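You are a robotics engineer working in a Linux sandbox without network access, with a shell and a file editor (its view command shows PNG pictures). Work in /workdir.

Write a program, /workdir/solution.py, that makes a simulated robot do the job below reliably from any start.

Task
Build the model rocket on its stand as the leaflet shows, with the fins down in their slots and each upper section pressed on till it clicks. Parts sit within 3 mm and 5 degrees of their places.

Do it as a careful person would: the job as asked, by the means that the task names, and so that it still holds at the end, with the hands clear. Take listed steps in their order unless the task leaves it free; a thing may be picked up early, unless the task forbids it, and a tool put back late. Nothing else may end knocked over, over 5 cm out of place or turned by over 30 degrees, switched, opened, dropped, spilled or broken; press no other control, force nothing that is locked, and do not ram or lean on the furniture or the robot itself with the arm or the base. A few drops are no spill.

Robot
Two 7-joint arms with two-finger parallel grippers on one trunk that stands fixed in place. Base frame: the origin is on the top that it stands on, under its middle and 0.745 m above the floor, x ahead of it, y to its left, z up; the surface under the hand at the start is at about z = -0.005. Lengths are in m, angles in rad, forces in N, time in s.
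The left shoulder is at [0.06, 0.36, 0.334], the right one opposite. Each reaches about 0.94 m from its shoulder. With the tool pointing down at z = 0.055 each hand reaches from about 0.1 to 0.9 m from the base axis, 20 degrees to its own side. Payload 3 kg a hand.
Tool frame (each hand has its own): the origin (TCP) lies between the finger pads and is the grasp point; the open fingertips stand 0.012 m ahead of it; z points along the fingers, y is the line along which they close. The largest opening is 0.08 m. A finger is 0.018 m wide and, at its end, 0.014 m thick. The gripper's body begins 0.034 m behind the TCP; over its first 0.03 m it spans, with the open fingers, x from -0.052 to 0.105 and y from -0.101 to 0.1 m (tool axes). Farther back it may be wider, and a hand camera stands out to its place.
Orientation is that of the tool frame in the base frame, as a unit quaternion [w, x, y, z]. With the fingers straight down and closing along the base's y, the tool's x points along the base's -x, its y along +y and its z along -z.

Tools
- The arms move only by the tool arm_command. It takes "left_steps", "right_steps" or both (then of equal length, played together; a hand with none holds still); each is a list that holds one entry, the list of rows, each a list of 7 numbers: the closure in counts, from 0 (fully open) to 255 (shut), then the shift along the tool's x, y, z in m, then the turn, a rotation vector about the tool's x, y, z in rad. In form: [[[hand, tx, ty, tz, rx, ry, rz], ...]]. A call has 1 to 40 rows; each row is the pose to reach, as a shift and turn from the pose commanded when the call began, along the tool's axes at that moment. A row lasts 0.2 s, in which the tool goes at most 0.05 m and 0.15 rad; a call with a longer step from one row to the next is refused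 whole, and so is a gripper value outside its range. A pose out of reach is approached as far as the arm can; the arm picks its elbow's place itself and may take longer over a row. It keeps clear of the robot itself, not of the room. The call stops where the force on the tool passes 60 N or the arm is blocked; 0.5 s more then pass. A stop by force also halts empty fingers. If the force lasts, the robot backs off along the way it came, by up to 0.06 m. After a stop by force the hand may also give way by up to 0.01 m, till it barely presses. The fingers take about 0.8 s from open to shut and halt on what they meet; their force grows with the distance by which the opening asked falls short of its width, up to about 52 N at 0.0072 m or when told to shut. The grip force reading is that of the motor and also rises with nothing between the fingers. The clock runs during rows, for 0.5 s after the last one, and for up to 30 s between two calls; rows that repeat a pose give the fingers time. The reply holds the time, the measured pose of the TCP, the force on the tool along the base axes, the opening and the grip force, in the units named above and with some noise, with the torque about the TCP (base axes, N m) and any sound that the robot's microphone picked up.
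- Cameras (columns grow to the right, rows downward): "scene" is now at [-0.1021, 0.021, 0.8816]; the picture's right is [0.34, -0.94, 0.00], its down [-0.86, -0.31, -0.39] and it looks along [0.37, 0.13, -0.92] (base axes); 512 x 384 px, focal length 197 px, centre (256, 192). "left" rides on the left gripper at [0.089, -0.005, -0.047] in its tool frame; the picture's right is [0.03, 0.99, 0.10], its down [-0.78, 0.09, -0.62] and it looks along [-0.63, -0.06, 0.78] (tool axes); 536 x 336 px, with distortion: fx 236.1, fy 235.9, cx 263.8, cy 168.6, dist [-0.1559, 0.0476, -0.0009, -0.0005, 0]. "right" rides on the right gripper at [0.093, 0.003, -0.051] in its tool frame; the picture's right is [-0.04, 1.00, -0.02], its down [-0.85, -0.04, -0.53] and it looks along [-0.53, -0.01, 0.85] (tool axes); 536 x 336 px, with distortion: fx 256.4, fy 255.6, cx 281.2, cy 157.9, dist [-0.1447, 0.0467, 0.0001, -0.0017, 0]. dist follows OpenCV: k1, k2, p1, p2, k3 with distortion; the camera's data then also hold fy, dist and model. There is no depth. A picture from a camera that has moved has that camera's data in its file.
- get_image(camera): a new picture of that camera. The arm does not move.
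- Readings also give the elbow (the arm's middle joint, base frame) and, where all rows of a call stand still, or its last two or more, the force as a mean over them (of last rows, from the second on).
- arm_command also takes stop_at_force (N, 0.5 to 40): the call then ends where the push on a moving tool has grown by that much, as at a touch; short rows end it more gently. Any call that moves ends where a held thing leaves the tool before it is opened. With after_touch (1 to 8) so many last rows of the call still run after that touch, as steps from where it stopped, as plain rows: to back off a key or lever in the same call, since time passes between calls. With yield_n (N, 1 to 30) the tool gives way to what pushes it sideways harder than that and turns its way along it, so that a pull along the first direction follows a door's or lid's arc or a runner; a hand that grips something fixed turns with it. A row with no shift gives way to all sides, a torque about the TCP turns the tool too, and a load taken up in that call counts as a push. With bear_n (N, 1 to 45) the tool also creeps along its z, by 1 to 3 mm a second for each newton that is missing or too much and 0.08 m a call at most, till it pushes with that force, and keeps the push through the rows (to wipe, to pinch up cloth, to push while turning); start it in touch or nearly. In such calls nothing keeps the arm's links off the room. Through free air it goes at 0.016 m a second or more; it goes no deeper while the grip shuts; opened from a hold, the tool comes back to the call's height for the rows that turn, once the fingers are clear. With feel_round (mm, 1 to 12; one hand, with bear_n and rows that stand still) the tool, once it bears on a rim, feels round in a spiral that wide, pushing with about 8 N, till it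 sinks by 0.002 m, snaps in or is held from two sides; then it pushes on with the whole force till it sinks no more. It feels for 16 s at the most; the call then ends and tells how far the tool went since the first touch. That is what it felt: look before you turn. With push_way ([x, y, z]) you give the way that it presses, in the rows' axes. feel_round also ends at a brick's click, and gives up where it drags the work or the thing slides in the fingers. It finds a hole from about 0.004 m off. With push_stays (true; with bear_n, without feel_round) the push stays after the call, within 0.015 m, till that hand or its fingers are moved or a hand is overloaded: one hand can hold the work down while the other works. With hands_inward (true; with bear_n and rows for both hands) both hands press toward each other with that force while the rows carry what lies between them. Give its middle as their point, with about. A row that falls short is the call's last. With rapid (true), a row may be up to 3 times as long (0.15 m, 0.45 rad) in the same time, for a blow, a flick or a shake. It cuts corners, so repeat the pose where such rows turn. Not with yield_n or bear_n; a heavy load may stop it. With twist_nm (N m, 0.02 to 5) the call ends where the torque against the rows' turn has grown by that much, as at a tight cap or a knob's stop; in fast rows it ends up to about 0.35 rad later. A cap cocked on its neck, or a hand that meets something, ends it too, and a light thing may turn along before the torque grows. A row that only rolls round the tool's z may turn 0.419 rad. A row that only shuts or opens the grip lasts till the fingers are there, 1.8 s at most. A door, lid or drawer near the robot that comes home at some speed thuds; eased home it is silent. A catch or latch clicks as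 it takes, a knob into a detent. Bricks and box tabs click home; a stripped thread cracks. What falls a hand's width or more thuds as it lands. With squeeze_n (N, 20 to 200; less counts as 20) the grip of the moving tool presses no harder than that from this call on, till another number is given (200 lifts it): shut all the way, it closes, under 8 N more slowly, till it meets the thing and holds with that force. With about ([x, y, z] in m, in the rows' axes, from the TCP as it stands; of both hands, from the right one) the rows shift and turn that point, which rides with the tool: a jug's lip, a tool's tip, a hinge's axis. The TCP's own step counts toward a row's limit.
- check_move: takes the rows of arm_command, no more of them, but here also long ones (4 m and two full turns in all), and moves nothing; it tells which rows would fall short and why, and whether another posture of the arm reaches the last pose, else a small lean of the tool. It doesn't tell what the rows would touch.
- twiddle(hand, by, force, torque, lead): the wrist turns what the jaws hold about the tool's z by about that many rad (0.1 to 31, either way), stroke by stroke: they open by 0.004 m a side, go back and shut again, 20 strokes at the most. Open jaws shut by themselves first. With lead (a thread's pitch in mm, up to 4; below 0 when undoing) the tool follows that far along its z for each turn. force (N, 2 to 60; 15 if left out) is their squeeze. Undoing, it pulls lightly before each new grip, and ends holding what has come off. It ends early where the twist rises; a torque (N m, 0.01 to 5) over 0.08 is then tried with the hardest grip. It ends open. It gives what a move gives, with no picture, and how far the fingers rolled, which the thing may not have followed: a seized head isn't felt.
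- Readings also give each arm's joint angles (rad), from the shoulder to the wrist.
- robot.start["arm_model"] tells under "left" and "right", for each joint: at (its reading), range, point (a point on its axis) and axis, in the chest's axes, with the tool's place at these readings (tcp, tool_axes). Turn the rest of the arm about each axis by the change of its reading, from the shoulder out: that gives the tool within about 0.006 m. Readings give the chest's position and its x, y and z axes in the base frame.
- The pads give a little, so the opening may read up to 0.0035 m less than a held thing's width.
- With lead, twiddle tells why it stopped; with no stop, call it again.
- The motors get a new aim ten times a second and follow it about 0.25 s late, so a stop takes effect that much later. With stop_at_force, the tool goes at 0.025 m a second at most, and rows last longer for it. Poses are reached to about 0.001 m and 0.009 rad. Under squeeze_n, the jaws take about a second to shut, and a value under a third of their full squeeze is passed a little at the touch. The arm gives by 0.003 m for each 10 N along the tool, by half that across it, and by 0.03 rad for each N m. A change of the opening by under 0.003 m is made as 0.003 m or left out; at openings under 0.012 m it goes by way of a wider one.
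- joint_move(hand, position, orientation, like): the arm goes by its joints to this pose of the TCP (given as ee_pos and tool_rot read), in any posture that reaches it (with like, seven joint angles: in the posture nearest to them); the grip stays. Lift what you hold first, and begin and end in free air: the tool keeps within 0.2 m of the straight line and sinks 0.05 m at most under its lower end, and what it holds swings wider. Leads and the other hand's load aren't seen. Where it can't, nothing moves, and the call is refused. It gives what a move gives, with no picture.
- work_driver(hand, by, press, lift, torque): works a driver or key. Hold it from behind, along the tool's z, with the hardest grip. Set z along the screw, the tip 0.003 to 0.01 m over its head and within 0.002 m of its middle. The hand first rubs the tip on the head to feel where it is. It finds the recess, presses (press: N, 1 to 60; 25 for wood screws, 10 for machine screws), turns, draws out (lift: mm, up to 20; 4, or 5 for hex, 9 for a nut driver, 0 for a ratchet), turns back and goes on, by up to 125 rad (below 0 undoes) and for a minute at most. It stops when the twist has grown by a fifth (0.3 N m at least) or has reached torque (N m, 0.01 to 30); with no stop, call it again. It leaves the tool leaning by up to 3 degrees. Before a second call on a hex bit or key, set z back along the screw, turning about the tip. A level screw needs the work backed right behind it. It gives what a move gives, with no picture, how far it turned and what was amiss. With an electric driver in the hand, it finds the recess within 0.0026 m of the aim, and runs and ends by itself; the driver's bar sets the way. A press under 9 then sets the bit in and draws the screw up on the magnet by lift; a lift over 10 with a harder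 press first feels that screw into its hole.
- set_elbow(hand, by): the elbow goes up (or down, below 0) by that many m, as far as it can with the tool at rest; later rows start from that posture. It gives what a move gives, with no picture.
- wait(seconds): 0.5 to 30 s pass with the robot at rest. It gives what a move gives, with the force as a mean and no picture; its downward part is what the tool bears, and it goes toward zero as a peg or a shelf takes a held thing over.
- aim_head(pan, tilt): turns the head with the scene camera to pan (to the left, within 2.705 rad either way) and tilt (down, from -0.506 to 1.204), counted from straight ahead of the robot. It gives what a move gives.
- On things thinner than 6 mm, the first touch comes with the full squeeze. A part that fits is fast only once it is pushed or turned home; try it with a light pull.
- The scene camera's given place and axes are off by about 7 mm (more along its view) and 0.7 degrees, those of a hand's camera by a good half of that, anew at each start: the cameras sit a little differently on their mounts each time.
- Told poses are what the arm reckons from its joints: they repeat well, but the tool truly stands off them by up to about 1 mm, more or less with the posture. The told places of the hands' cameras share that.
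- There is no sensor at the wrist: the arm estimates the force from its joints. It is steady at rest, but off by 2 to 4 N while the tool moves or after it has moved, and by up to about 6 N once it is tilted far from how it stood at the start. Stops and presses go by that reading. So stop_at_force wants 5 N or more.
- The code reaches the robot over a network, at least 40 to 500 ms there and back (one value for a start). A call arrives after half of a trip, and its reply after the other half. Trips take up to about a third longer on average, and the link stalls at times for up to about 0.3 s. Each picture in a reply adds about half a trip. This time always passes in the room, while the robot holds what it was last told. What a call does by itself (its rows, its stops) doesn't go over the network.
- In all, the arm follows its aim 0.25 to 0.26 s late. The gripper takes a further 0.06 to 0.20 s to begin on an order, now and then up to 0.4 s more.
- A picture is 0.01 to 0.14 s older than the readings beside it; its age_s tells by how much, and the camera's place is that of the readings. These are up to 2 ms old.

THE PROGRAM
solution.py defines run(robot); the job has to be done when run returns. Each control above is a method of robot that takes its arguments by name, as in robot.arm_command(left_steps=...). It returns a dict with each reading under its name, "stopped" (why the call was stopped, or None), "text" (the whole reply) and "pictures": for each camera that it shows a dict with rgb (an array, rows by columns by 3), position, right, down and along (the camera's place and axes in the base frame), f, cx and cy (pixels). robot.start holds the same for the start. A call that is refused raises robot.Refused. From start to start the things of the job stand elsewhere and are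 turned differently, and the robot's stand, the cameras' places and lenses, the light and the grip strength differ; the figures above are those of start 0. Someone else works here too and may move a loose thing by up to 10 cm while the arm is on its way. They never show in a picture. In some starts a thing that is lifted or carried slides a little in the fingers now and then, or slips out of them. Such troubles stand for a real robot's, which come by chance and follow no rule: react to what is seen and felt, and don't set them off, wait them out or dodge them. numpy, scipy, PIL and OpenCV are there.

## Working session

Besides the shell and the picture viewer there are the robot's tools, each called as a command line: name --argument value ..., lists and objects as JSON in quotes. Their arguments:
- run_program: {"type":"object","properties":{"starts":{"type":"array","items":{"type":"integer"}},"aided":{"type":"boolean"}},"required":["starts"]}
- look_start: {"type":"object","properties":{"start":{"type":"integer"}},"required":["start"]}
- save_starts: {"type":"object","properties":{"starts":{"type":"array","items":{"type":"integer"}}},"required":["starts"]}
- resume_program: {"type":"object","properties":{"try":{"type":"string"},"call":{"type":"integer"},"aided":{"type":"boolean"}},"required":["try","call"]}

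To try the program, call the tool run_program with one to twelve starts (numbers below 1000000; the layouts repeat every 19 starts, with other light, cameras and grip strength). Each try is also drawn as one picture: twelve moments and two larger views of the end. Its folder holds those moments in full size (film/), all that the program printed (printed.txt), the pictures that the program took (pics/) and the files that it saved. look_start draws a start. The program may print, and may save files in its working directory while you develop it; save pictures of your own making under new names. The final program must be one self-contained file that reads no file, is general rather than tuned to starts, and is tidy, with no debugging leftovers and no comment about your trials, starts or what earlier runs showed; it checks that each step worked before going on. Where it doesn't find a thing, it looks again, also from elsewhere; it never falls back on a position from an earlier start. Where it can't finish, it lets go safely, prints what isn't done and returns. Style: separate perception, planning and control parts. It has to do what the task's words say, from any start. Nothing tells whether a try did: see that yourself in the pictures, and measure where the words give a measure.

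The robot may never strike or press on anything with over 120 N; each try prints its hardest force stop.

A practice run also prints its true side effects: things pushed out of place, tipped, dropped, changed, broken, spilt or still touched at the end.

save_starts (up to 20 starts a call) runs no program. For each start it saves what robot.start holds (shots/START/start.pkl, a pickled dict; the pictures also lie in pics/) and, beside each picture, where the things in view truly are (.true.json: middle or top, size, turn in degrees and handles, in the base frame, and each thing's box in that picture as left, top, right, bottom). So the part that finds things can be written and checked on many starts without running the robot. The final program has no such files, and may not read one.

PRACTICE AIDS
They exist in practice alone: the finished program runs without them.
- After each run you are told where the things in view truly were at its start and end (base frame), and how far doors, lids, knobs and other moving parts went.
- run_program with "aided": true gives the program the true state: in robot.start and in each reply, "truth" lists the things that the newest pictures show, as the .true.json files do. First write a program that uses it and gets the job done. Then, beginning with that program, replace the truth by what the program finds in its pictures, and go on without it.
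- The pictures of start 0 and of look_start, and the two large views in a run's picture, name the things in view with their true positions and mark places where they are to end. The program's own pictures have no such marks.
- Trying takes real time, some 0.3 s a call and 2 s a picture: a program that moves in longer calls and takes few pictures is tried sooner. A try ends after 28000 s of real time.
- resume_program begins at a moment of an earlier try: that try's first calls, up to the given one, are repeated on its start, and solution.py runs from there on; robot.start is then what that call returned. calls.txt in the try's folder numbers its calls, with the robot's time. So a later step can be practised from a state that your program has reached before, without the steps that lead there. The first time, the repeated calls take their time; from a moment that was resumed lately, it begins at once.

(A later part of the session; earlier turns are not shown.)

```bash
cd /workdir && cat src/25_find.py src/26_scene.py
```

```text
# ======================================================================================
# PERCEPTION: finding things on the table
# ======================================================================================

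WORK_AREA = np.array([[-0.08, -0.9], [0.75, 0.9]])


def around(point, reach):
    return point[:2] + np.array([[-reach], [reach]])


def inside(area, points):
    return ((points[..., :2] > area[0]) & (points[..., :2] < area[1])).all(-1)


def level_grid(area, level, step):
    """Points that cover the area on a level; x grows along the rows."""
    x, y = (np.arange(low, high, step) for low, high in np.transpose(area))
    return np.stack(np.meshgrid(x, y, [level]), -1)[:, :, 0]


def colour_votes(colour, points, views, others):
    """For each point, in how many views it has that colour and in how many it shows."""
    votes, looks = np.zeros((2, len(points)))
    for view in views:
        shown = view.shows(points, others)
        votes += pick(view.colours[colour], view.project(points)) * shown
        looks += shown
    return votes, looks


def colour_share(thing, views, others):
    """The share of the thing's spots that have its colour."""
    kind, sums = thing.kind, np.zeros(2)
    if kind.colour is None:
        return 1.0
    for view in views:
        facing = turn("z", bearing(thing.local(view.eye)) * isinstance(kind.shape, Turned))
        sums += np.sum(colour_votes(kind.colour, apply(thing.scaled @ facing, kind.spots), [view], others), 1)
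    return sums[0] / max(sums[1], 1)


def clarity(thing, views, others=()):
    """How clearly the thing's edges show at its pose: about 1 or more where it truly is."""
    return edge_support(traces(thing, views, others))[0] / thing.kind.clarity


def points_shown(thing, views, others=()):
    return sum(len(trace.points) for trace in traces(thing, views, others))


def likeness(thing, views, others=(), enough=200):
    """Its clarity, less where little of it shows or it lacks its colour. Black may look grey in the glare."""
    coloured = (0.6 if thing.kind.colour == "black" else 0.3) + 1.2 * colour_share(thing, views, others)
    return clarity(thing, views, others) * min(1, points_shown(thing, views, others) / enough) * min(1, coloured)


def credit(thing, views, others):
    """Its likeness, less where much of it would lie within or behind other things.

    A thing that is all of one colour gains where that fills its outline, and loses where it does not."""
    free = np.any([view.shows(thing.corners + UP * 0.004, others) for view in views], 0).mean()
    merit = min(1, free / 0.8) * likeness(thing, views, others)
    if thing.kind in PLAIN_COLOURED:
        votes, looks = colour_votes(thing.kind.colour, 0.8 * thing.corners + 0.2 * thing.middle, views, others)
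        merit *= 0.35 + 0.8 * votes.sum() / max(looks.sum(), 1)
    return merit


def nearest_views(point, views, others, count=3):
    showing = (view for view in sorted(views, key=lambda view: norm(view.eye - point))
               if view.frames(point, 12) and view.shows(point[None], others)[0])
    return list(itertools.islice(showing, count))


def thin_out(points, merit, distance):
    """The best points that keep that distance from each other, best first."""
    kept = []
    for i in np.argsort(-merit):
        if not kept or norm(points[kept] - points[i]).min() > distance:
            kept.append(i)
    return points[kept]


def colour_patches(kind, level, views, others, area):
    """Points on a level where the views agree on a lone patch of the kind's colour and girth."""
    points, halo = [np.zeros((0, 3))], Turned.ring(0.05, 0, np.arange(16) * np.pi / 8)[0]
    for view in views:
        mask = view.colours[kind.colour]
        radius = cv2.distanceTransform(mask.astype(np.uint8), cv2.DIST_L2, 5)
        rows, columns = np.nonzero((radius > 0) & (radius == cv2.dilate(radius, np.ones((9, 9)))))
        if len(rows):
            peaks = view.on_level(np.c_[columns, rows], level)
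            girth = radius[rows, columns] * norm(peaks - view.eye) / view.focal[0] / MM
            peaks = peaks[(girth > kind.girth[0]) & (girth < kind.girth[1]) & inside(area, peaks)]
            lone = pick(np.maximum(mask, view.colours["any"]), view.project(peaks[:, None] + halo)).mean(1) < 0.5
            points.append(peaks[lone & view.shows(peaks, others)])
    points = np.vstack(points)
    votes, looks = colour_votes(kind.colour, points, views, others)
    agreed = votes > 0.4 * looks
    merit = votes / (looks + 1) - 0.3 * norm(points[:, :2] - np.mean(area, 0))
    return thin_out(points[agreed], merit[agreed], 0.022)


def plan_grain(grid, views):
    """The edge directions that the views show, on average, on a level grid."""
    framed = [view.frames(grid)[..., None] for view in views]
    grain = sum(grain_of(pick(view.tones, view.project(grid))) * seen for view, seen in zip(views, framed))
    return (grain / (sum(framed) + 1)).astype(np.float32)


def ring_centres(radius, level, views, area):
    """Points on a level round which the views show a ring of about that radius, the clearest first."""
    step = 0.002
    grid = level_grid(area, level, step)
    grain = plan_grain(grid, views)
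    y, x = np.mgrid[-36:37, -36:37] * step
    doubled, merit = 2 * np.arctan2(y, x), 0
    for scale in (0.95, 1.0, 1.05):
        ring = np.exp(-((np.hypot(x, y) - radius * scale) / step) ** 2)
        merit = np.maximum(merit, cv2.filter2D(grain[..., 0], -1, ring * np.cos(doubled) / ring.sum())
                           + cv2.filter2D(grain[..., 1], -1, ring * np.sin(doubled) / ring.sum()))
    peaks = (merit > 0.04) & (merit == cv2.dilate(merit, np.ones((15, 15))))
    return thin_out(grid[peaks], merit[peaks], 0.03)


def at_rest(kind, rest, size):
    return Thing(kind, resized(rest, size), size)


def spun(thing, views, others):
    """The thing as it is; the fin can, turned about its axis so that its slots are where the views show them."""
    turns = turn("z", np.arange(20 if thing.kind is CAN else 1) * THIRD / 20)
    return slide([thing.at(T) for T in thing.pose @ turns], views, np.zeros((1, 3)), others)


def examine(model, anchor, place, views, others, doubt):
    """Likely poses of a resting thing whose anchor point lies near the place, with their likeness."""
    guesses = [model.at(shift(place) @ T @ shift(-anchor) @ model.pose)
               for T in turn("z", np.arange(1 if model.stands_round else 30) * 0.21)]
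    near = nearest_views(place, views, others, 5)
    for first in range(0, len(guesses), 10):
        thing = slide(guesses[first:first + 10], near[:2], lattice([0.012, 0.012, 0], 0.003), others)
        if clarity(thing, near[:2], others) > 0.3:
            sized = [Thing(thing.kind, thing.pose, thing.size + change) for change in {-doubt[1], 0, doubt[1]}]
            thing = spun(slide(sized, near[:3], lattice([0.012, 0.012, 1.5 * doubt[0]], 0.0015), others), near, others)
            thing = fit(thing, near, [0.004, 0.004, doubt[0], 0, 0, 0.15, doubt[1]], others)
            yield credit(thing, near, others), thing


def find(kind, size, floor, views, others, area=WORK_AREA, doubt=(0.001, 0.0)):
    """The thing of that kind that rests on the table within the area, or None.

    doubt tells how far the table's height and the thing's size may be off."""
    best, best_merit = None, 0.72
    for rest in kind.rests:
        model = at_rest(kind, rest, size)
        if kind.colour is None:
            radius, height = STAND.shape.side[1] * size
            anchor, places = UP * height, ring_centres(radius, floor + height, views, area)
        else:
            spot = kind.spots[0] * ([rest[2, 0], 0, 1] if isinstance(kind.shape, Turned) else 1)
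            anchor = apply(model.scaled, spot)
            places = colour_patches(kind, floor + anchor[2], views, others, area)
        for rank, place in enumerate(places[:50]):
            if rank >= 5 and best_merit > 0.85:
                break
            for merit, thing in examine(model, anchor, place, views, others, doubt):
                if merit > best_merit:
                    best, best_merit = thing, merit
        if best_merit > 0.85:
            area = around(best.middle, best.reach)
    return best


def colour_heaps(kind, floor, views, others, area):
    """Points over the table where all views show much of the kind's colour that no known thing accounts for."""
    points = (level_grid(area, floor, 0.005).reshape(-1, 1, 3) + np.outer(np.arange(1, 13) * 0.005, UP)).reshape(-1, 3)
    amounts = []
    for view in views:
        mask = view.colours[kind.colour].copy()
        for member in (member for thing in others for member in thing.members):
            if member.kind.colour == kind.colour and view.frames(member.middle, -40):
                mask[outline_mask(member, view)] *= 0.2
        amounts.append(pick(cv2.GaussianBlur(mask, (0, 0), 7), view.project(points)) * view.frames(points))
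    amount = np.mean(np.sqrt(amounts), 0) ** 2
    best = np.argsort(-amount)[:min(2000, np.sum(amount > 0.12))]
    best = best[sum(view.shows(points[best], others) for view in views) > 1]
    return thin_out(points[best], amount[best] - 0.5 * norm(points[best, :2] - area.mean(0)), 0.025)


def tumbled(kind, size, place, views, others):
    """Likely poses of a part that lies any way up with the middle of its coloured patch near the place."""
    heights = np.linspace(-1, 1, 300)
    turns = turn("z", np.arange(300) * 2.4) @ turn("y", np.arccos(heights))
    model = Thing(kind, shift(-kind.spots[0] * size * (1 if kind is FIN else UP)), size)
    if kind is FIN:
        turns = (turns[:, None] @ turn("z", np.arange(30) * 0.21)).reshape(-1, 4, 4)
        outline = place + 0.85 * model.corners[8:] @ np.swapaxes(turns[:, :3, :3], 1, 2)
        promise = np.max([sum(pick(view.colours[kind.colour], view.project(outline + offset)).sum(1) for view in views)
                          for offset in lattice([0.005] * 3, 0.005)], 0)
    else:
        promise = -np.minimum(abs(heights), 20 * (1 - abs(heights)))
    offsets = lattice([0.014] * 3, 0.0035) * (0.5 if kind is FIN else 1)
    guesses = [slide([model.at(shift(place) @ T @ model.pose)], views, offsets, others)
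               for T in turns[np.argsort(-promise)[:180]]]
    for guess in sorted(guesses, key=lambda guess: -likeness(guess, views, others))[:8]:
        for _ in range(2):
            guess = fit(spun(guess, views, others), views, [0.004] * 3 + [0.15] * 3 + [0], others)
        yield guess


def find_fallen(kind, size, floor, views, others, area):
    """A part within the area, where it may also lie on another thing or lean against it; or None."""
    def merit(part):
        return (part.corners[:, 2].min() > floor - 0.004) * credit(part, views, others)

    best = find(kind, size, floor, views, others, area)
    best_merit = max(0.78, merit(best) + 0.06 if best else 0)
    heaps = colour_heaps(kind, floor, views, others, area)[:5]
    for rank, place in enumerate(sorted(heaps, key=lambda heap: not best or norm(heap - best.middle) > best.reach)):
        if rank == 0 or best_merit < (1.35 if kind is FIN else 0.95):
            for part in tumbled(kind, size, place, views, others):
                if merit(part) > best_merit:
                    best, best_merit = part, merit(part)
    return best if best_merit > 0.78 else None


def slot_in_holder(holder, slot, size, flipped=False):
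    """The pose of a fin that stands in the middle of that slot (-1, 0 or 1) of the holder."""
    across = turn("z", -np.pi / 2 if flipped else np.pi / 2)
    return holder.place(50 * slot, 0, 8) @ across @ shift(-26.5 * MM * size, 0, 0)


def fin_in_holder(holder, size, views, others):
    """A fin that stands in a slot of the holder and is none of the other things, or None."""
    for slot in (-1, 0, 1):
        guesses = [Thing(FIN, slot_in_holder(holder, slot, size, flipped), size) for flipped in (False, True)]
        near = nearest_views(guesses[0].middle, views, others, 5)
        if near and all(norm(t.middle - guesses[0].middle) > 0.025 for t in others if t.kind is FIN):
            offsets = lattice([0.002, 0.014, 0], 0.001) @ holder.pose[:3, :3].T
            fin = fit(slide(guesses, near, offsets, others), near, [.002, .002, .001, 0, 0, .02, 0], others)
            if credit(fin, near, others) > 0.65:
                return fin
    return None


def easel_guesses(floor, views):
    """Leaflets whose top, front and back edges lie on lines that the views show, the likeliest first."""
    step, sizes, found = 0.004, np.arange(0.9, 1.11, 0.02), []
    area = WORK_AREA + [[0.2, -0.2], [0.3, 0.2]]
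    low, *tops = (plan_grain(level_grid(area, floor + 0.265 * size, step), views) for size in (0, *sizes))
    square = level_grid(around(np.zeros(2), 1), 0, step)[..., :2].astype(np.float32)
    for yaw in np.radians(np.arange(0, 180, 1.2)):
        points = cv2.transform(square, (shift(*area.mean(0), 0) @ turn("z", yaw))[:2, [0, 1, 3]])
        pixels, across = ((points - area[0]) / step).astype(np.float32), -heading(2 * yaw)[None, :2]
        lines = [cv2.blur(cv2.remap(cv2.transform(grain, across), pixels, None, cv2.INTER_LINEAR), (97, 1)).clip(0, 0.4)
                 for grain in (low, *tops)]
        for (size, top), side in itertools.product(zip(sizes, lines[1:]), (1, -1)):
            merit = sum(np.roll(line, round(-side * y * size / step), 0)
                        for line, y in ((1.5 * top, 0.057), (lines[0], -0.096), (lines[0], 0.096)))
            for row in np.flatnonzero(merit.max(1) > 0.4):
                column = merit[row].argmax()
                found.append((*points[row, column], yaw + np.pi * (side < 0), size, merit[row, column]))
    found, scale = np.reshape(found, (-1, 5)), np.array([1, 1, 0.3, 0.7])
    return [Thing(LEAFLET, shift(x, y, floor) @ turn("z", yaw), size)
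            for x, y, yaw, size in thin_out(found[:, :4] * scale, found[:, 4], 0.06)[:60] / scale]


def easel_merit(leaflet, views, others):
    """How clearly a leaflet shows; its top, its foot and each of its ends all have to."""
    found, supports = traces(leaflet, views, others), []
    for piece in range(4):
        for trace in found:
            x, _, z = trace.points.T
            trace.stress = 1.0 * (np.select([x < -0.209, x > 0.209, z > 0.1], [0, 1, 2], 3) == piece)
        counts = [trace.stress.sum() for trace in found]
        supports.append(np.average([trace.support(np.zeros((1, 3)))[0] for trace in found] + [0.3], 0, counts + [10]))
    return 1 / np.mean(1 / np.maximum(supports, 0.01)) / LEAFLET.clarity


def find_leaflets(floor, views):
    """The leaflets on their easels. They are all of one size and do not stand in each other."""
    def fitted(guess):
        guess = Thing(LEAFLET, guess.pose, (kept or [guess])[0].size)
        near = nearest_views(guess.middle, views, (), 5) or views
        guess = slide([guess], near, lattice([0.12, 0.004, 0], 0.002) @ guess.pose[:3, :3].T, kept)
        leaflet = fit(guess, near, [0.01, 0.01, 0.002, 0, 0, 0.03, 0.005 if kept else 0.03], kept, reaches=(6, 4, 3))
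        return easel_merit(leaflet, near, kept), leaflet

    def apart(leaflet, gap):
        return all((abs(known.local(leaflet.middle)[:2]) > [gap, 0.2]).any() for known in kept)

    guesses, kept = easel_guesses(floor, views), []
    while True:
        found = [fitted(guess) for guess in guesses if apart(guess, 0.25)]
        found = [(merit, leaflet) for merit, leaflet in found if merit > 0.57 and apart(leaflet, 0.34)]
        if not found:
            return kept
        kept.append(max(found, key=lambda pair: pair[0])[1])


def find_clutter(floor, views, others):
    """Low boxes round all else that lies on the table and is coloured or black."""
    step, boxes = 0.006, []
    rows = level_grid(WORK_AREA, floor + 0.008, step)
    grid = rows.reshape(-1, 3)
    marks = sum(pick(np.maximum(view.colours["any"], view.colours["black"]), view.project(grid))
                * view.frames(grid) for view in views)
    taken = marks > 0.7 * np.maximum(sum(view.frames(grid) for view in views), 2)
    taken[taken] = colour_votes("any", grid[taken], views, others)[1] > 1
    for thing in others:
        taken &= norm((grid - thing.middle)[:, :2]) > min(thing.reach, 0.14) + 0.005
    mask = taken.reshape(rows.shape[:2]).astype(np.uint8)
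    for outline in cv2.findContours(mask, cv2.RETR_LIST, cv2.CHAIN_APPROX_SIMPLE)[0]:
        middle, sides, angle = cv2.minAreaRect(outline)
        if 1 < max(sides) < 0.16 / step:
            a, b = (np.array(sides) + 1) * step / 2
            kind = Kind("clutter", Blocks([box((-a, a), (-b, b), (0, 0.03))], 1.0, []))
            boxes.append(Thing(kind, shift(*(WORK_AREA[0] + np.array(middle) * step), floor)
                               @ turn("z", np.radians(angle))))
    return boxes


# ======================================================================================
# PERCEPTION: what is known of the table
# ======================================================================================

FINS = ("fin 1", "fin 2", "fin 3")
PARTS = {CAN.name: CAN, **dict.fromkeys(FINS, FIN), TUBE.name: TUBE, BAY.name: BAY, CONE.name: CONE}
KIT = {HOLDER.name: HOLDER, STAND.name: STAND, **PARTS}
KIT_REACH = 0.52   # the parts are first looked for that near the stand; farther off lie other kits


def swivelled(thing, angles):
    """The thing, turned by each angle about the upright through its middle."""
    return [thing.at(T) for T in shift(thing.middle) @ turn("z", angles) @ shift(-thing.middle) @ thing.pose]


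def refound(thing, views, others):
    """A resting thing, refitted near its pose, or None; the farther off, the more clearly it has to show."""
    def fitted(guess):
        return fit(guess, views, [0.002, 0.002, 0.0012, 0.004, 0.004, 0.05, 0], others)

    def merit(guess):
        return clarity(guess, views, others) - min(norm((guess.pose - thing.pose)[:3, 3]) / 0.02, 0.22)

    guesses = swivelled(thing, [0] if all(m.stands_round for m in thing.members) else [0, -0.08, 0.08, -0.16, 0.16])
    leeway = max(0.001, 0.018 * np.ptp(thing.corners[:, 2]))
    far = slide(guesses, views, lattice([0.01, 0.01, leeway], 0.001), others, 0.1)
    start = far if merit(fitted(far)) > merit(fitted(thing)) + 0.04 else thing
    found = fitted(start.at(aligned(start.pose, slots_matched(fitted(start), views, others).pose)))
    just_gone = points_shown(found, views[-1:], others) > 100 and clarity(found, views[-1:], others) < 0.3
    return found if merit(found) > 0.48 and not just_gone else None


class Scene:
    """The table's height, the kit's size, and each thing where it was last seen.

    A part that is built in is no thing of its own any more: it belongs to the stand."""

    BLUR = 0.005   # from afar, the parts look that much smaller than they are

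    def __init__(self, shoulders):
        self.floor, self.size = -0.005, 1.0
        self.robot, self.leaflets, self.clutter = trunk(shoulders), [], []
        self.things, self.lost, self.built = {}, {}, []
        self.placed = None   # a part that was left in the rocket and is still to be checked

    @property
    def rocket(self):
        return self.things[STAND.name]

    @property
    def due(self):
        """The kind of part that goes in next."""
        return list(PARTS.values())[len(self.built)]

    @property
    def yard(self):
        """The rectangle that holds the kit."""
        points = [thing.middle[:2] for thing in {**self.lost, **self.things}.values()] or [(-1, 0)]
        return np.array([np.min(points, 0), np.max(points, 0)])

    def others(self, *names):
        return self.robot + self.leaflets + [t for name, t in self.things.items() if name not in names]

    def loose(self, kind):
        """The names of the parts of that kind that are not in the rocket yet."""
        return [name for name in PARTS if PARTS[name] is kind and name not in self.built]

    def open_to(self, point, eye):
        """Whether neither the robot nor a leaflet stands between the point and the eye."""
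        return not any(thing.kind.shape.hides(thing.local(point[None]), thing.local(eye), 0.004)[0]
                       for thing in self.robot + self.leaflets)

    def base(self, kind, views=()):
        """The member of the rocket that takes a part of that kind; it has some play, which views settle."""
        members = self.rocket.members
        base = next(member for member in members if member.kind is JOINTS[kind].base)
        others = self.others(STAND.name) + [member for member in members if member is not base]
        return fit(base, views, [0.001, 0.001, 0.0007, 0.004, 0.004, 0.03, 0], others) if views else base

    def seats(self, kind, base=None):
        """The free places in the rocket for a part of that kind."""
        joint = JOINTS[kind]
        top = (base or self.base(kind)).place(0, 0, joint.seat[2] + joint.depth)
        top = frame(UP, top[:3, 0], top[:3, 3])
        down = shift(mm([joint.seat[0], 0, -joint.depth]) * self.size)
        seats = top @ turn("z", np.arange(3 if kind is FIN else 1) * THIRD) @ down
        taken = [member.pose for member in self.rocket.members if member.kind is kind]
        return np.array([T for T in seats if all(T[:3, 0] @ fin[:3, 0] < 0.5 for fin in taken)])

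    def seat(self, kind, like, base=None):
        """The free place for a part of that kind that is most like the pose."""
        seat = max(self.seats(kind, base), key=lambda T: T[:3, 0] @ like[:3, 0])
        return seat if kind is FIN else aligned(seat, like)

    def note(self, name, thing):
        """Notes where a thing is. The part that is due may be at its place in the rocket, or on its way down."""
        self.things[name] = thing
        self.lost.pop(name, None)
        if STAND.name in self.things and thing.kind is self.due:
            offset = (thing.pose - self.seat(thing.kind, thing.pose))[:3, 3]
            if norm(offset[:2]) < 0.008 and -0.01 < offset[2] < JOINTS[thing.kind].depth * MM + 0.03:
                self.placed = name

    def build_in(self, name):
        part = self.things.pop(name)
        self.things[STAND.name] = self.rocket.joined(part.at(self.seat(part.kind, part.pose)))
        self.built.append(name)
        self.placed = None

    def lose(self, name):
        """Notes that a thing is not where it was. The holder and the fins in it go together."""
        holder = self.things.get(HOLDER.name)
        rack = [member for member in (HOLDER.name, *FINS) if holder and member in self.things
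                and (abs(holder.local(self.things[member].middle)) < [0.06, 0.016, 0.035]).all()]
        for member in rack if name in rack else [name]:
            self.lost[member] = self.things.pop(member)
        self.placed = None if name == self.placed else self.placed

    def recheck(self, views, area):
        """Refits the things within the area; returns the names of those that have clearly gone."""
        known = list(self.things)
        for name in known:
            thing = self.things.get(name)
            if thing and name != self.placed and inside(area, thing.middle):
                if points_shown(thing, views, self.others(name)) > 250 and not self.track(name, views):
                    self.lose(name)
        return [name for name in known if name not in self.things]

    def track(self, name, views):
        """Refits a resting thing near its known pose; False if the views do not show it there."""
        thing = self.things[name]
        if name == STAND.name:
            thing = thing.at(frame(UP, thing.pose[:3, 0], (*thing.pose[:2, 3], self.floor)))
        found = refound(thing, views, self.others(name))
        self.things[name] = found or thing
        return found is not None

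    def gauge(self, views):
        """Takes the kit's size and the table's height from all of its things, and refits them to these."""
        def refitted(name, leeway):
            thing, others = self.things[name], self.others(name)
            return fit(Thing(thing.kind, thing.pose, self.size), nearest_views(thing.middle, views, others, 8) or views,
                       [0.003] * 3 + [0, 0, 0.05, leeway], others, reaches=[2] * 4)

        names = [name for name in self.things if name != HOLDER.name]
        for _ in range(3):
            self.size = trim_mean([refitted(name, 0.03).size for name in names], 0.13) + self.BLUR
            self.things.update({name: refitted(name, 0) for name in names})
        feet = {name: self.things[name].corners[:, 2].min() for name in names if name not in FINS}
        self.floor = np.median(list(feet.values()))
        for name, foot in feet.items():
            self.things[name] = self.things[name].at(raised(self.things[name].pose, self.floor - foot))

    def survey(self, views, names, area=WORK_AREA):
        """Adds what the views show, within the area, of those of the named things that are missing."""
        order = (HOLDER.name, STAND.name, *FINS, TUBE.name, CONE.name, BAY.name, CAN.name)
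        for name in sorted(order, key=lambda name: name in FINS and name in self.lost):
            wanted = name in names or name == HOLDER.name and set(names) & set(FINS)
            thing = wanted and name not in self.things and self.seek(name, views, area)
            if thing:
                if name == STAND.name and name not in self.lost:
                    self.floor, self.size = thing.pose[2, 3], thing.size
                self.note(name, thing)
                self.clutter = [lump for lump in self.clutter if norm(lump.middle - thing.middle) > thing.reach]

    def seek(self, name, views, area):
        kind, others, former = KIT[name], self.others(), self.lost.get(name)
        if kind is FIN and HOLDER.name in self.things:
            fin = fin_in_holder(self.things[HOLDER.name], self.size, views, others)
            if fin or not former:
                return fin
        if former and name in PARTS and area is not WORK_AREA:
            may_sit = kind is self.due and STAND.name in self.things and inside(area, self.rocket.middle)
            return (find_fallen(kind, self.size, self.floor, views, others, area)
                    or may_sit and self.on_rocket(name, views))
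        if former:
            return (name not in PARTS and refound(former, views, others)
                    or find(former.kind, former.size, self.floor, views, others, area))
        gauged = STAND.name in self.things and kind is not HOLDER
        if gauged and area is WORK_AREA:
            area = around(self.rocket.middle, KIT_REACH).clip(*area)
        return find(kind, self.size, self.floor, views, others, area, (0.001, 0) if gauged else (0.004, 0.04))

    def on_rocket(self, name, views):
        """The part as it sits at or over a free place in the rocket, or None."""
        kind, best, best_merit = PARTS[name], None, 0.7
        others = self.others(name, STAND.name) + (self.rocket.members if kind is FIN else [])
        depth, former = JOINTS[kind].depth * MM * self.size, {**self.lost, **self.things}[name]
        for seat in self.seats(kind, self.base(kind, views)):
            seat = aligned(seat, former.pose) if former.stands_round else seat
            part = Thing(kind, raised(seat, depth / 2 - 0.0025), self.size)
            part = slide([part], views, lattice([0.001, 0.001, depth / 2], 0.001), others)
            part = slots_matched(slide([part], views, lattice([0.0014] * 3, 0.0007), others), views, others)
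            over_seat = shift((seat - part.pose)[:3, 3] * [1, 1, 0]) @ part.pose
            part = fit(part, views, [0.0003, 0.0003, 0.004, 0.01, 0.01, 0.03, 0], others, over_seat, over_seat)
            merit = clarity(part, views, others) if kind is CAN else likeness(part, views, others, 100)
            if merit > best_merit:
                best, best_merit = part, merit
        return best
```

```bash
cd /workdir && cat src/40_kin.py src/42_space.py
```

```text
# ======================================================================================
# PLANNING: arm kinematics
# ======================================================================================

class Kinematics:
    """One seven-joint arm. Angles q are Denavit-Hartenberg angles, not the readings."""

    UPPER, FORE, ELBOW, WRIST, TOOL = 0.316, 0.384, 0.0825, 0.088, 0.207

    def __init__(self, start, side):
        model = start["arm_model"][side]
        self.mirror = mirror = -1 if side == "left" else 1
        self.sign = np.array([mirror, 1, mirror, -1, mirror, -1, mirror])
        self.zero = np.array([0, 0, 0, 0, 0, np.pi, mirror * np.pi / 4])
        ends = self.from_reading(np.array(model["range"]).T)
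        self.low, self.high = ends.min(0), ends.max(0)
        self.shoulder = np.add(start["chest position"], model["point"][0])
        half = np.pi / 2
        table = [(0, 0, 0), (0, 0, -half), (0, self.UPPER, half), (self.ELBOW, 0, half),
                 (-self.ELBOW, self.FORE, -half), (0, 0, half), (self.WRIST, 0, half)]
        self.links = [turn("x", twist) @ shift(a, 0, d) for a, d, twist in table]
        self.links[0] = shift(self.shoulder)
        self.flange = shift(0, 0, self.TOOL) @ turn("z", np.pi - self.zero[6])

    def from_reading(self, reading):
        return np.asarray(reading) * self.sign + self.zero

    def to_reading(self, q):
        return (q - self.zero) * self.sign

    def frames(self, q):
        """Poses of the seven links and of the tool: shape (..., 8, 4, 4)."""
        turns = turn("z", q)
        T, out = np.eye(4), []
        for i, link in enumerate(self.links):
            T = T @ link @ turns[..., i, :, :]
            out.append(T)
        return np.stack(out + [T @ self.flange], -3)

    def tool(self, q):
        return self.frames(q)[..., 7, :, :]

    def slack(self, q):
        """How far the joint nearest to its end still is from it."""
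        return np.minimum(q - self.low, self.high - q).min(-1)

    def jacobian(self, frames):
        axes = frames[..., :7, :3, 2]
        levers = frames[..., 7:, :3, 3] - frames[..., :7, :3, 3]
        return np.swapaxes(np.concatenate([np.cross(axes, levers), axes], -1), -1, -2)

    def postures(self, tools, count=40, slack=0.05):
        """Postures that reach the stacked tool poses, and the pose's index for each."""
        last = np.linspace(self.low[6] + slack, self.high[6] - slack, count + 2)[1:-1]
        T6 = (tools @ inv(self.flange))[:, None] @ inv(self.links[6] @ turn("z", last))
        index = np.repeat(np.arange(len(tools)), count)
        q7 = np.tile(last, len(tools))
        T6 = T6.reshape(-1, 4, 4)
        v = np.einsum("nji,nj->ni", T6[:, :3, :3], self.shoulder - T6[:, :3, 3])
        upper, fore = np.hypot(self.UPPER, self.ELBOW), np.hypot(self.FORE, self.ELBOW)
        cosine = (upper ** 2 + fore ** 2 - norm(v) ** 2) / (2 * upper * fore)
        q4 = (np.arccos(np.clip(cosine, -1, 1)) + np.arctan2(self.FORE, self.ELBOW)
              + np.arctan2(self.UPPER, self.ELBOW) - 2 * np.pi)
        wx = self.ELBOW - self.ELBOW * np.cos(q4) - self.UPPER * np.sin(q4)
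        wz = -self.FORE + self.ELBOW * np.sin(q4) - self.UPPER * np.cos(q4)
        sine = wz / np.maximum(norm(v[:, :2]), 1e-9)
        ok = (abs(cosine) < 1) & (abs(sine) < 1) & (q4 > self.low[3] + slack)
        T6, v, q4, q7, wx, sine, index = (a[ok] for a in (T6, v, q4, q7, wx, sine, index))
        found = []
        for total in (np.arcsin(sine), np.pi - np.arcsin(sine)):
            q6 = (total - np.arctan2(v[:, 1], v[:, 0])) % (2 * np.pi)
            ux = v[:, 0] * np.cos(q6) - v[:, 1] * np.sin(q6)
            q5 = wrap(np.arctan2(0, wx) - np.arctan2(-v[:, 2], ux))
            R = T6 @ inv(self.links[3] @ turn("z", q4) @ self.links[4] @ turn("z", q5)
                         @ self.links[5] @ turn("z", q6))
            for s in (1, -1):
                q1 = np.arctan2(s * R[:, 1, 2], s * R[:, 0, 2])
                q2 = s * np.arccos(np.clip(R[:, 2, 2], -1, 1))
                q3 = np.arctan2(s * R[:, 2, 1], -s * R[:, 2, 0])
                found.append(np.stack([q1, q2, q3, q4, q5, q6, q7], 1))
        q, index = np.concatenate(found), np.tile(index, 4)
        ok = self.slack(q) > slack
        return q[ok], index[ok]

    def follow(self, q, tools, rounds=2):
        """Postures that reach nearby tool poses with the least joint motion."""
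        for _ in range(rounds):
            frames = self.frames(q)
            T, J = frames[..., 7, :, :], self.jacobian(frames)
            spin = np.cross(T[..., :3, :3], tools[..., :3, :3], axis=-2).sum(-1) / 2
            error = np.concatenate([tools[..., :3, 3] - T[..., :3, 3], spin], -1)
            Jt = np.swapaxes(J, -1, -2)
            q = q + (Jt @ np.linalg.solve(J @ Jt + 1e-5 * np.eye(6), error[..., None]))[..., 0]
        return q


# ======================================================================================
# PLANNING: free space and ways through it
# ======================================================================================

def beads(first, last, radius, count):
    """Balls (x, y, z, radius) in a row."""
    return np.c_[np.linspace(first, last, count), np.full(count, radius)]


LINK_BALLS = [np.vstack(rows) for rows in (
    (beads((0, -.075, 0), (0, -.03, 0), .058, 2), beads((0, -.03, -.06), (0, 0, -.17), .058, 3)),
    (beads((0, 0, .03), (0, 0, .075), .058, 2), beads((0, -.06, .03), (0, -.17, 0), .058, 3)),
    (beads((0, 0, -.1), (.02, .02, -.05), .057, 2), beads((.083, .02, 0), (.083, .06, 0), .054, 2)),
    (beads((0, 0, .02), (0, 0, .06), .054, 2), beads((-.06, .05, .02), (-.083, .1, 0), .057, 2)),
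    (beads((0, 0, -.22), (0, .04, -.17), .055, 2), beads((0, .07, -.13), (0, .09, -.06), .035, 3),
     beads((0, .05, 0), (0, .08, 0), .05, 2)),
    ((0, 0, 0, .052), beads((.088, .035, 0), (.088, -.01, 0), .05, 2)),
    ((0, 0, .075, .047), (.03, .03, .082, .03), (.052, .052, .085, .026)))]
LINK_OF_BALL = np.concatenate([np.full(len(b), i) for i, b in enumerate(LINK_BALLS)])
HAND_BALLS = np.vstack(
    [beads((x, -.093, -.044), (x, .093, -.044), .011, 16) for x in (-.009, .009)]
    + [beads((0, -.082, z), (0, .082, z), .025, 7) for z in (-.06, -.082)]
    + [beads((-.045, y, -.057), (-.045, y, -.074), .013, 2) for y in (-.007, .007)]
    + [beads((.035, 0, -.092), (.07, 0, -.077), .012, 3), (.097, 0, -.063, .025)])


def link_balls(kin):
    """The links of that arm, each in its own frame: the left arm mirrors the right."""
    flips = ([1, kin.mirror, 1, 1], [1, 1, kin.mirror, 1])
    return [balls * flips[i % 2] for i, balls in enumerate(LINK_BALLS)]


def hand_balls(opening):
    """The gripper with its camera and fingers, in the tool frame."""
    finger = np.vstack(
        [beads((x, .007, .0055), (x, .007, -.002), .0068, 2) for x in (-.003, .003)]
        + [beads((x, .002, .0105), (x, .012, .0105), .002, 2) for x in (-.0075, .0075)]
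        + [beads((0, .013, -.011), (0, .018, -.028), .0105, 3)])
    finger[:, 1] += opening / 2
    return np.vstack([HAND_BALLS, finger, finger * [1, -1, 1, 1]])


def carry(T, balls):
    """Middles of the balls for each of the stacked poses."""
    return balls[:, :3] @ np.swapaxes(T[..., :3, :3], -1, -2) + T[..., None, :3, 3]


class Solid:
    """A prism with rounded upright edges: a box, a cylinder or something between."""

    def __init__(self, T, half, radius=0.0, margin=0.0):
        self.to_local, self.middle = inv(T), T[:3, 3]
        self.half, self.radius, self.margin = np.array(half, float), radius, margin
        self.extent = abs(T[:3, :3]) @ (self.half + [radius, radius, 0]) + margin

    def distance(self, points):
        p = abs(apply(self.to_local, points)) - self.half
        side = norm(np.maximum(p[:, :2], 0)) + np.minimum(p[:, :2].max(1), 0) - self.radius
        outside = np.hypot(np.maximum(side, 0), np.maximum(p[:, 2], 0))
        return outside + np.minimum(np.maximum(side, p[:, 2]), 0) - self.margin


class Hull:
    """The convex hull of some points. Off its edges it seems a little nearer than it is."""

    def __init__(self, T, points, margin):
        self.to_local, low, high = inv(T), points.min(0), points.max(0)
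        self.planes = np.vstack([np.unique(ConvexHull(points).equations.round(9), axis=0),
                                 np.c_[np.eye(3), -high], np.c_[-np.eye(3), low]]) - [0, 0, 0, margin]
        self.middle, self.extent = apply(T, (low + high) / 2), abs(T[:3, :3]) @ (high - low) / 2 + margin

    def distance(self, points):
        return (apply(self.to_local, points) @ self.planes[:, :3].T + self.planes[:, 3]).max(1)


@functools.lru_cache(maxsize=200)
def solids_of(thing):
    """The room that a thing takes, with a margin for what is not known of it."""
    shape = thing.kind.shape
    if isinstance(shape, Assembly):
        return [solid for member in thing.members for solid in solids_of(member)]
    if isinstance(shape, Blocks):
        margin = {FIN: 0.0, HOLDER: 0.0, LEAFLET: 0.008}.get(thing.kind, 0.004)
        return [Hull(thing.pose, np.vstack(faces) * thing.size, margin) for faces in shape.prisms]
    steps = [(shape.radius, 0.0)]
    for radius, height in shape.side[:-1]:
        if radius < steps[-1][0] - 2.5 * MM:
            steps.append((radius, height))
    steps = np.array(steps + [(0, shape.height)]) * thing.size
    return [Solid(thing.pose @ shift(0, 0, (z + top) / 2), (0, 0, (top - z) / 2), radius)
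            for (radius, z), (_, top) in zip(steps, steps[1:])]


def load_balls(part):
    """Three balls that hold a part."""
    corners = part.kind.shape.corners
    sides = np.ptp(corners, axis=0) * part.size
    step = part.pose[:3, sides.argmax()] * sides.max() / 3
    return beads(part.middle - step, part.middle + step, np.hypot(np.median(sides) / 2, sides.max() / 6), 3)


def trunk_solids(shoulders):
    """The camera mast and the feet of the arms, with the room that the robot keeps from them."""
    solids = [Solid(shift(0, 0, .015), (0, 0, .035), .052, .002),
              Solid(shift(-.04, 0, .075), (.105, .027, .025)),
              Solid(frame((-.16, 0, .75), (1, 0, 0), (-.085, 0, .475)), (.005, 0, .42), .02),
              Solid(shift(-.13, 0, .92), (.06, .08, .06), 0, .02)]
    for x, y, _ in shoulders:
        solids += [Solid(shift(x - .045, y, .02), (.06, .035, .02), .05, .026),
                   Solid(shift(x - .02, y, .07), (.02, 0, .075), .06, .031),
                   Solid(shift(x, y, .22), (0, 0, .08), 0, .104),
                   Solid(shift(x - .03, y, -.004), (.13, .097, .005))]
    return solids


class Space:
    """Clearances of one arm, with the given balls for its hand and load, from all that stands still.

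    The yard is the part of the table where the kit lies; elsewhere the hand keeps high.
    The tool also keeps behind the planes of the fence."""

    RANGE = 0.04        # larger clearances are all the same
    LINK_ROOM = 0.015   # the links need that much more than the hand: the elbow may stray
    CRUISE = 0.34       # a height of the tool above all that stands on the table

    def __init__(self, kin, solids, other_arm, floor, yard, hand):
        self.kin, self.solids, self.other_arm = kin, solids, other_arm
        self.floor, self.yard, self.hand, self.fence = floor, yard, hand, np.zeros((0, 4))
        self.links = link_balls(kin)
        self.link_radii = np.concatenate(self.links)[:, 3]

    def ball_clearance(self, middles, radii, table=True):
        points = middles.reshape(-1, 3)
        gap = points[:, 2] - (self.floor if table else -np.inf)
        if len(points):
            reach = radii.max() + self.RANGE
            x, y, z = np.ascontiguousarray(points.T)
            low, high = points.min(0), points.max(0)

            def within(a, b):
                if (a > high).any() or (b < low).any():
                    return []
                return np.flatnonzero((z < b[2]) & (z > a[2]) & (x > a[0]) & (x < b[0])
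                                      & (y > a[1]) & (y < b[1]))

            for solid in self.solids:
                near = within(solid.middle - solid.extent - reach, solid.middle + solid.extent + reach)
                if len(near):
                    gap[near] = np.minimum(gap[near], solid.distance(points[near]))
            for balls in self.other_arm:
                near = within((balls[:, :3] - balls[:, 3:]).min(0) - reach,
                              (balls[:, :3] + balls[:, 3:]).max(0) + reach)
                if len(near):
                    apart = cdist(points[near], balls[:, :3]) - balls[:, 3]
                    gap[near] = np.minimum(gap[near], apart.min(1))
        return (gap.reshape(middles.shape[:-1]) - radii).min(-1, initial=self.RANGE)

    def hand_clearance(self, tools, table=True):
        return self.ball_clearance(carry(tools, self.hand), self.hand[:, 3], table)

    def table_clearance(self, tools):
        return (carry(tools, self.hand)[..., 2] - self.hand[:, 3]).min(-1) - self.floor

    def headroom(self, tools):
        """How far the tool is within the fence and above its lowest height, which rises outside the yard."""
        tcp = tools[..., :3, 3]
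        outside = norm(tcp[..., :2] - np.clip(tcp[..., :2], *self.yard))
        within = -(tools[..., 3] @ self.fence.T).max(-1, initial=-1)
        return np.minimum(within, tcp[..., 2] - np.minimum(2 * (outside - 0.1), self.CRUISE))

    def link_clearance(self, q, frames=None):
        frames = self.kin.frames(q) if frames is None else frames
        middles = np.concatenate([carry(frames[:, i], b) for i, b in enumerate(self.links)], 1)
        free, upper = LINK_OF_BALL >= 2, LINK_OF_BALL < 2
        wrist = np.arange(len(free)) >= np.flatnonzero(LINK_OF_BALL == 4)[3]
        gap = self.ball_clearance(middles[:, free], self.link_radii[free] + self.LINK_ROOM)
        big = self.hand[self.hand[:, 3] > 0.012]
        outer = np.concatenate([middles[:, wrist], carry(frames[:, 7], big), frames[:, 7:, :3, 3]], 1)
        radii = np.r_[self.link_radii[wrist], big[:, 3], 0.05]
        apart = norm(outer[:, :, None] - middles[:, None, upper])
        own = (apart - radii[:, None] - self.link_radii[upper]).min((1, 2), initial=1)
        return np.minimum(gap, own - 0.032)

    def clearance(self, q):
        frames = self.kin.frames(q)
        tools = frames[:, 7]
        return np.min([self.link_clearance(q, frames), self.hand_clearance(tools), self.headroom(tools)], 0)

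    def run(self, q, tools, room, slack):
        """The postures in which the arm follows the tool poses from q on, while it has that room and slack."""
        postures = np.array(list(itertools.accumulate(tools, self.kin.follow, initial=q))[1:])
        there = abs(self.kin.tool(postures) - tools).max((1, 2)) < 0.002
        return postures[:np.cumprod(there & (self.clearance(postures) > room) & (self.kin.slack(postures) > slack)).sum()]


def arm_obstacle(kin, q, opening=None):
    """A resting arm as groups of balls with some room round them; given its opening, the hand is just itself."""
    fingers = beads((0, -.045, -.01), (0, .045, -.01), .025, 3)
    groups = link_balls(kin) + [np.vstack([HAND_BALLS[HAND_BALLS[:, 3] > 0.012], fingers])]
    groups = [balls + [0, 0, 0, 0.02] for balls in groups]
    if opening is not None:
        groups[-1] = hand_balls(opening)
    placed = [np.c_[carry(T, balls), balls[:, 3]] for T, balls in zip(kin.frames(q), groups)]
    return [np.vstack(placed[:2]), np.vstack(placed[2:5]), np.vstack(placed[5:])]


class Router:
    """Finds a way in joint space: straight if possible, else by two random trees."""

    ROOM = 0.025

    def __init__(self, space, ends, random, room=ROOM):
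        self.space, self.ends, self.random, self.room = space, ends, random, room
        self.end_room = np.minimum(space.clearance(ends) - 0.003, room)

    def free_part(self, a, b):
        """The share of the straight move from a to b that is free."""
        count = int(norm(b - a) / 0.05) + 1
        q = np.linspace(a, b, count + 1)[1:]
        need = (self.end_room + 0.04 * norm(q[:, None] - self.ends)).min(1)
        blocked = np.flatnonzero(self.space.clearance(q) < np.minimum(need, self.room))
        return blocked[0] / count if len(blocked) else 1.0

    def stems(self, q, room):
        """A tree of straight rising ways from the posture, as far as they get no tighter: they lead out of a nook."""
        tool, nodes, parents = self.space.kin.tool(q), [q], [-1]
        for way in unit(lattice([1, 1, 0], 1) + UP) * 0.24:
            stem = self.space.run(q, between(tool, shift(way) @ tool, 0.015, 1), room, 0.1)[3::4]
            parents += [0, *range(len(nodes), len(nodes) + len(stem))][:len(stem)]
            nodes += list(stem)
        return nodes, parents

    def grow(self, tree, target, limit):
        nodes, parents = tree
        nearest = int(norm(np.array(nodes) - target).argmin())
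        share = min(1.0, limit / max(norm(target - nodes[nearest]), 1e-9))
        step = (target - nodes[nearest]) * share
        part = self.free_part(nodes[nearest], nodes[nearest] + step)
        if part > 0:
            nodes.append(nodes[nearest] + step * (1 if part == 1 else 0.8 * part))
            parents.append(nearest)
        return part

    def find(self, tries):
        if self.free_part(*self.ends) == 1:
            return list(self.ends)
        kin = self.space.kin
        trees = [self.stems(q, room) for q, room in zip(self.ends, self.end_room)]
        for attempt in range(tries):
            middle = self.ends[0] + (self.ends[1] - self.ends[0]) * self.random.random()
            target = middle + self.random.normal(size=7) * min(1.2, 0.3 + attempt / 100)
            target = np.clip(target, kin.low + 0.15, kin.high - 0.15)
            first, second = trees[attempt % 2], trees[1 - attempt % 2]
            if self.grow(first, target, 1.2) > 0 and self.grow(second, first[0][-1], 99) == 1:
                halves = []
                for nodes, parents in trees:
                    chain = [len(nodes) - 1]
                    while parents[chain[-1]] >= 0:
                        chain.append(parents[chain[-1]])
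                    halves.append([nodes[i] for i in chain])
                return self.shorten(halves[0][::-1] + halves[1][1:])
        return None

    def shorten(self, way):
        for _ in range(3):
            i = 1
            while i < len(way) - 1:
                before, after = way[i - 1], way[i + 1]
                if self.free_part(before, after) == 1:
                    del way[i]
                    continue
                drawn_in = 0.7 * way[i] + 0.15 * (before + after)
                if self.free_part(before, drawn_in) == 1 and self.free_part(drawn_in, after) == 1:
                    way[i] = drawn_in
                i += 1
        return way


def hops(kin, a, b, longest):
    """Splits a joint move so that the robot has no reason to take another way than the straight."""
    track = kin.tool(np.linspace(a, b, 21))[:, :3, 3]
    stray = cdist(track, np.linspace(track[0], track[-1], 21)).min(1).max()
    sag = min(track[0, 2], track[-1, 2]) - track[:, 2].min()
    if stray < 0.13 and sag < 0.025 and abs(b - a).max() < longest:
        return [b]
    return hops(kin, a, (a + b) / 2, longest) + hops(kin, (a + b) / 2, b, longest)
```

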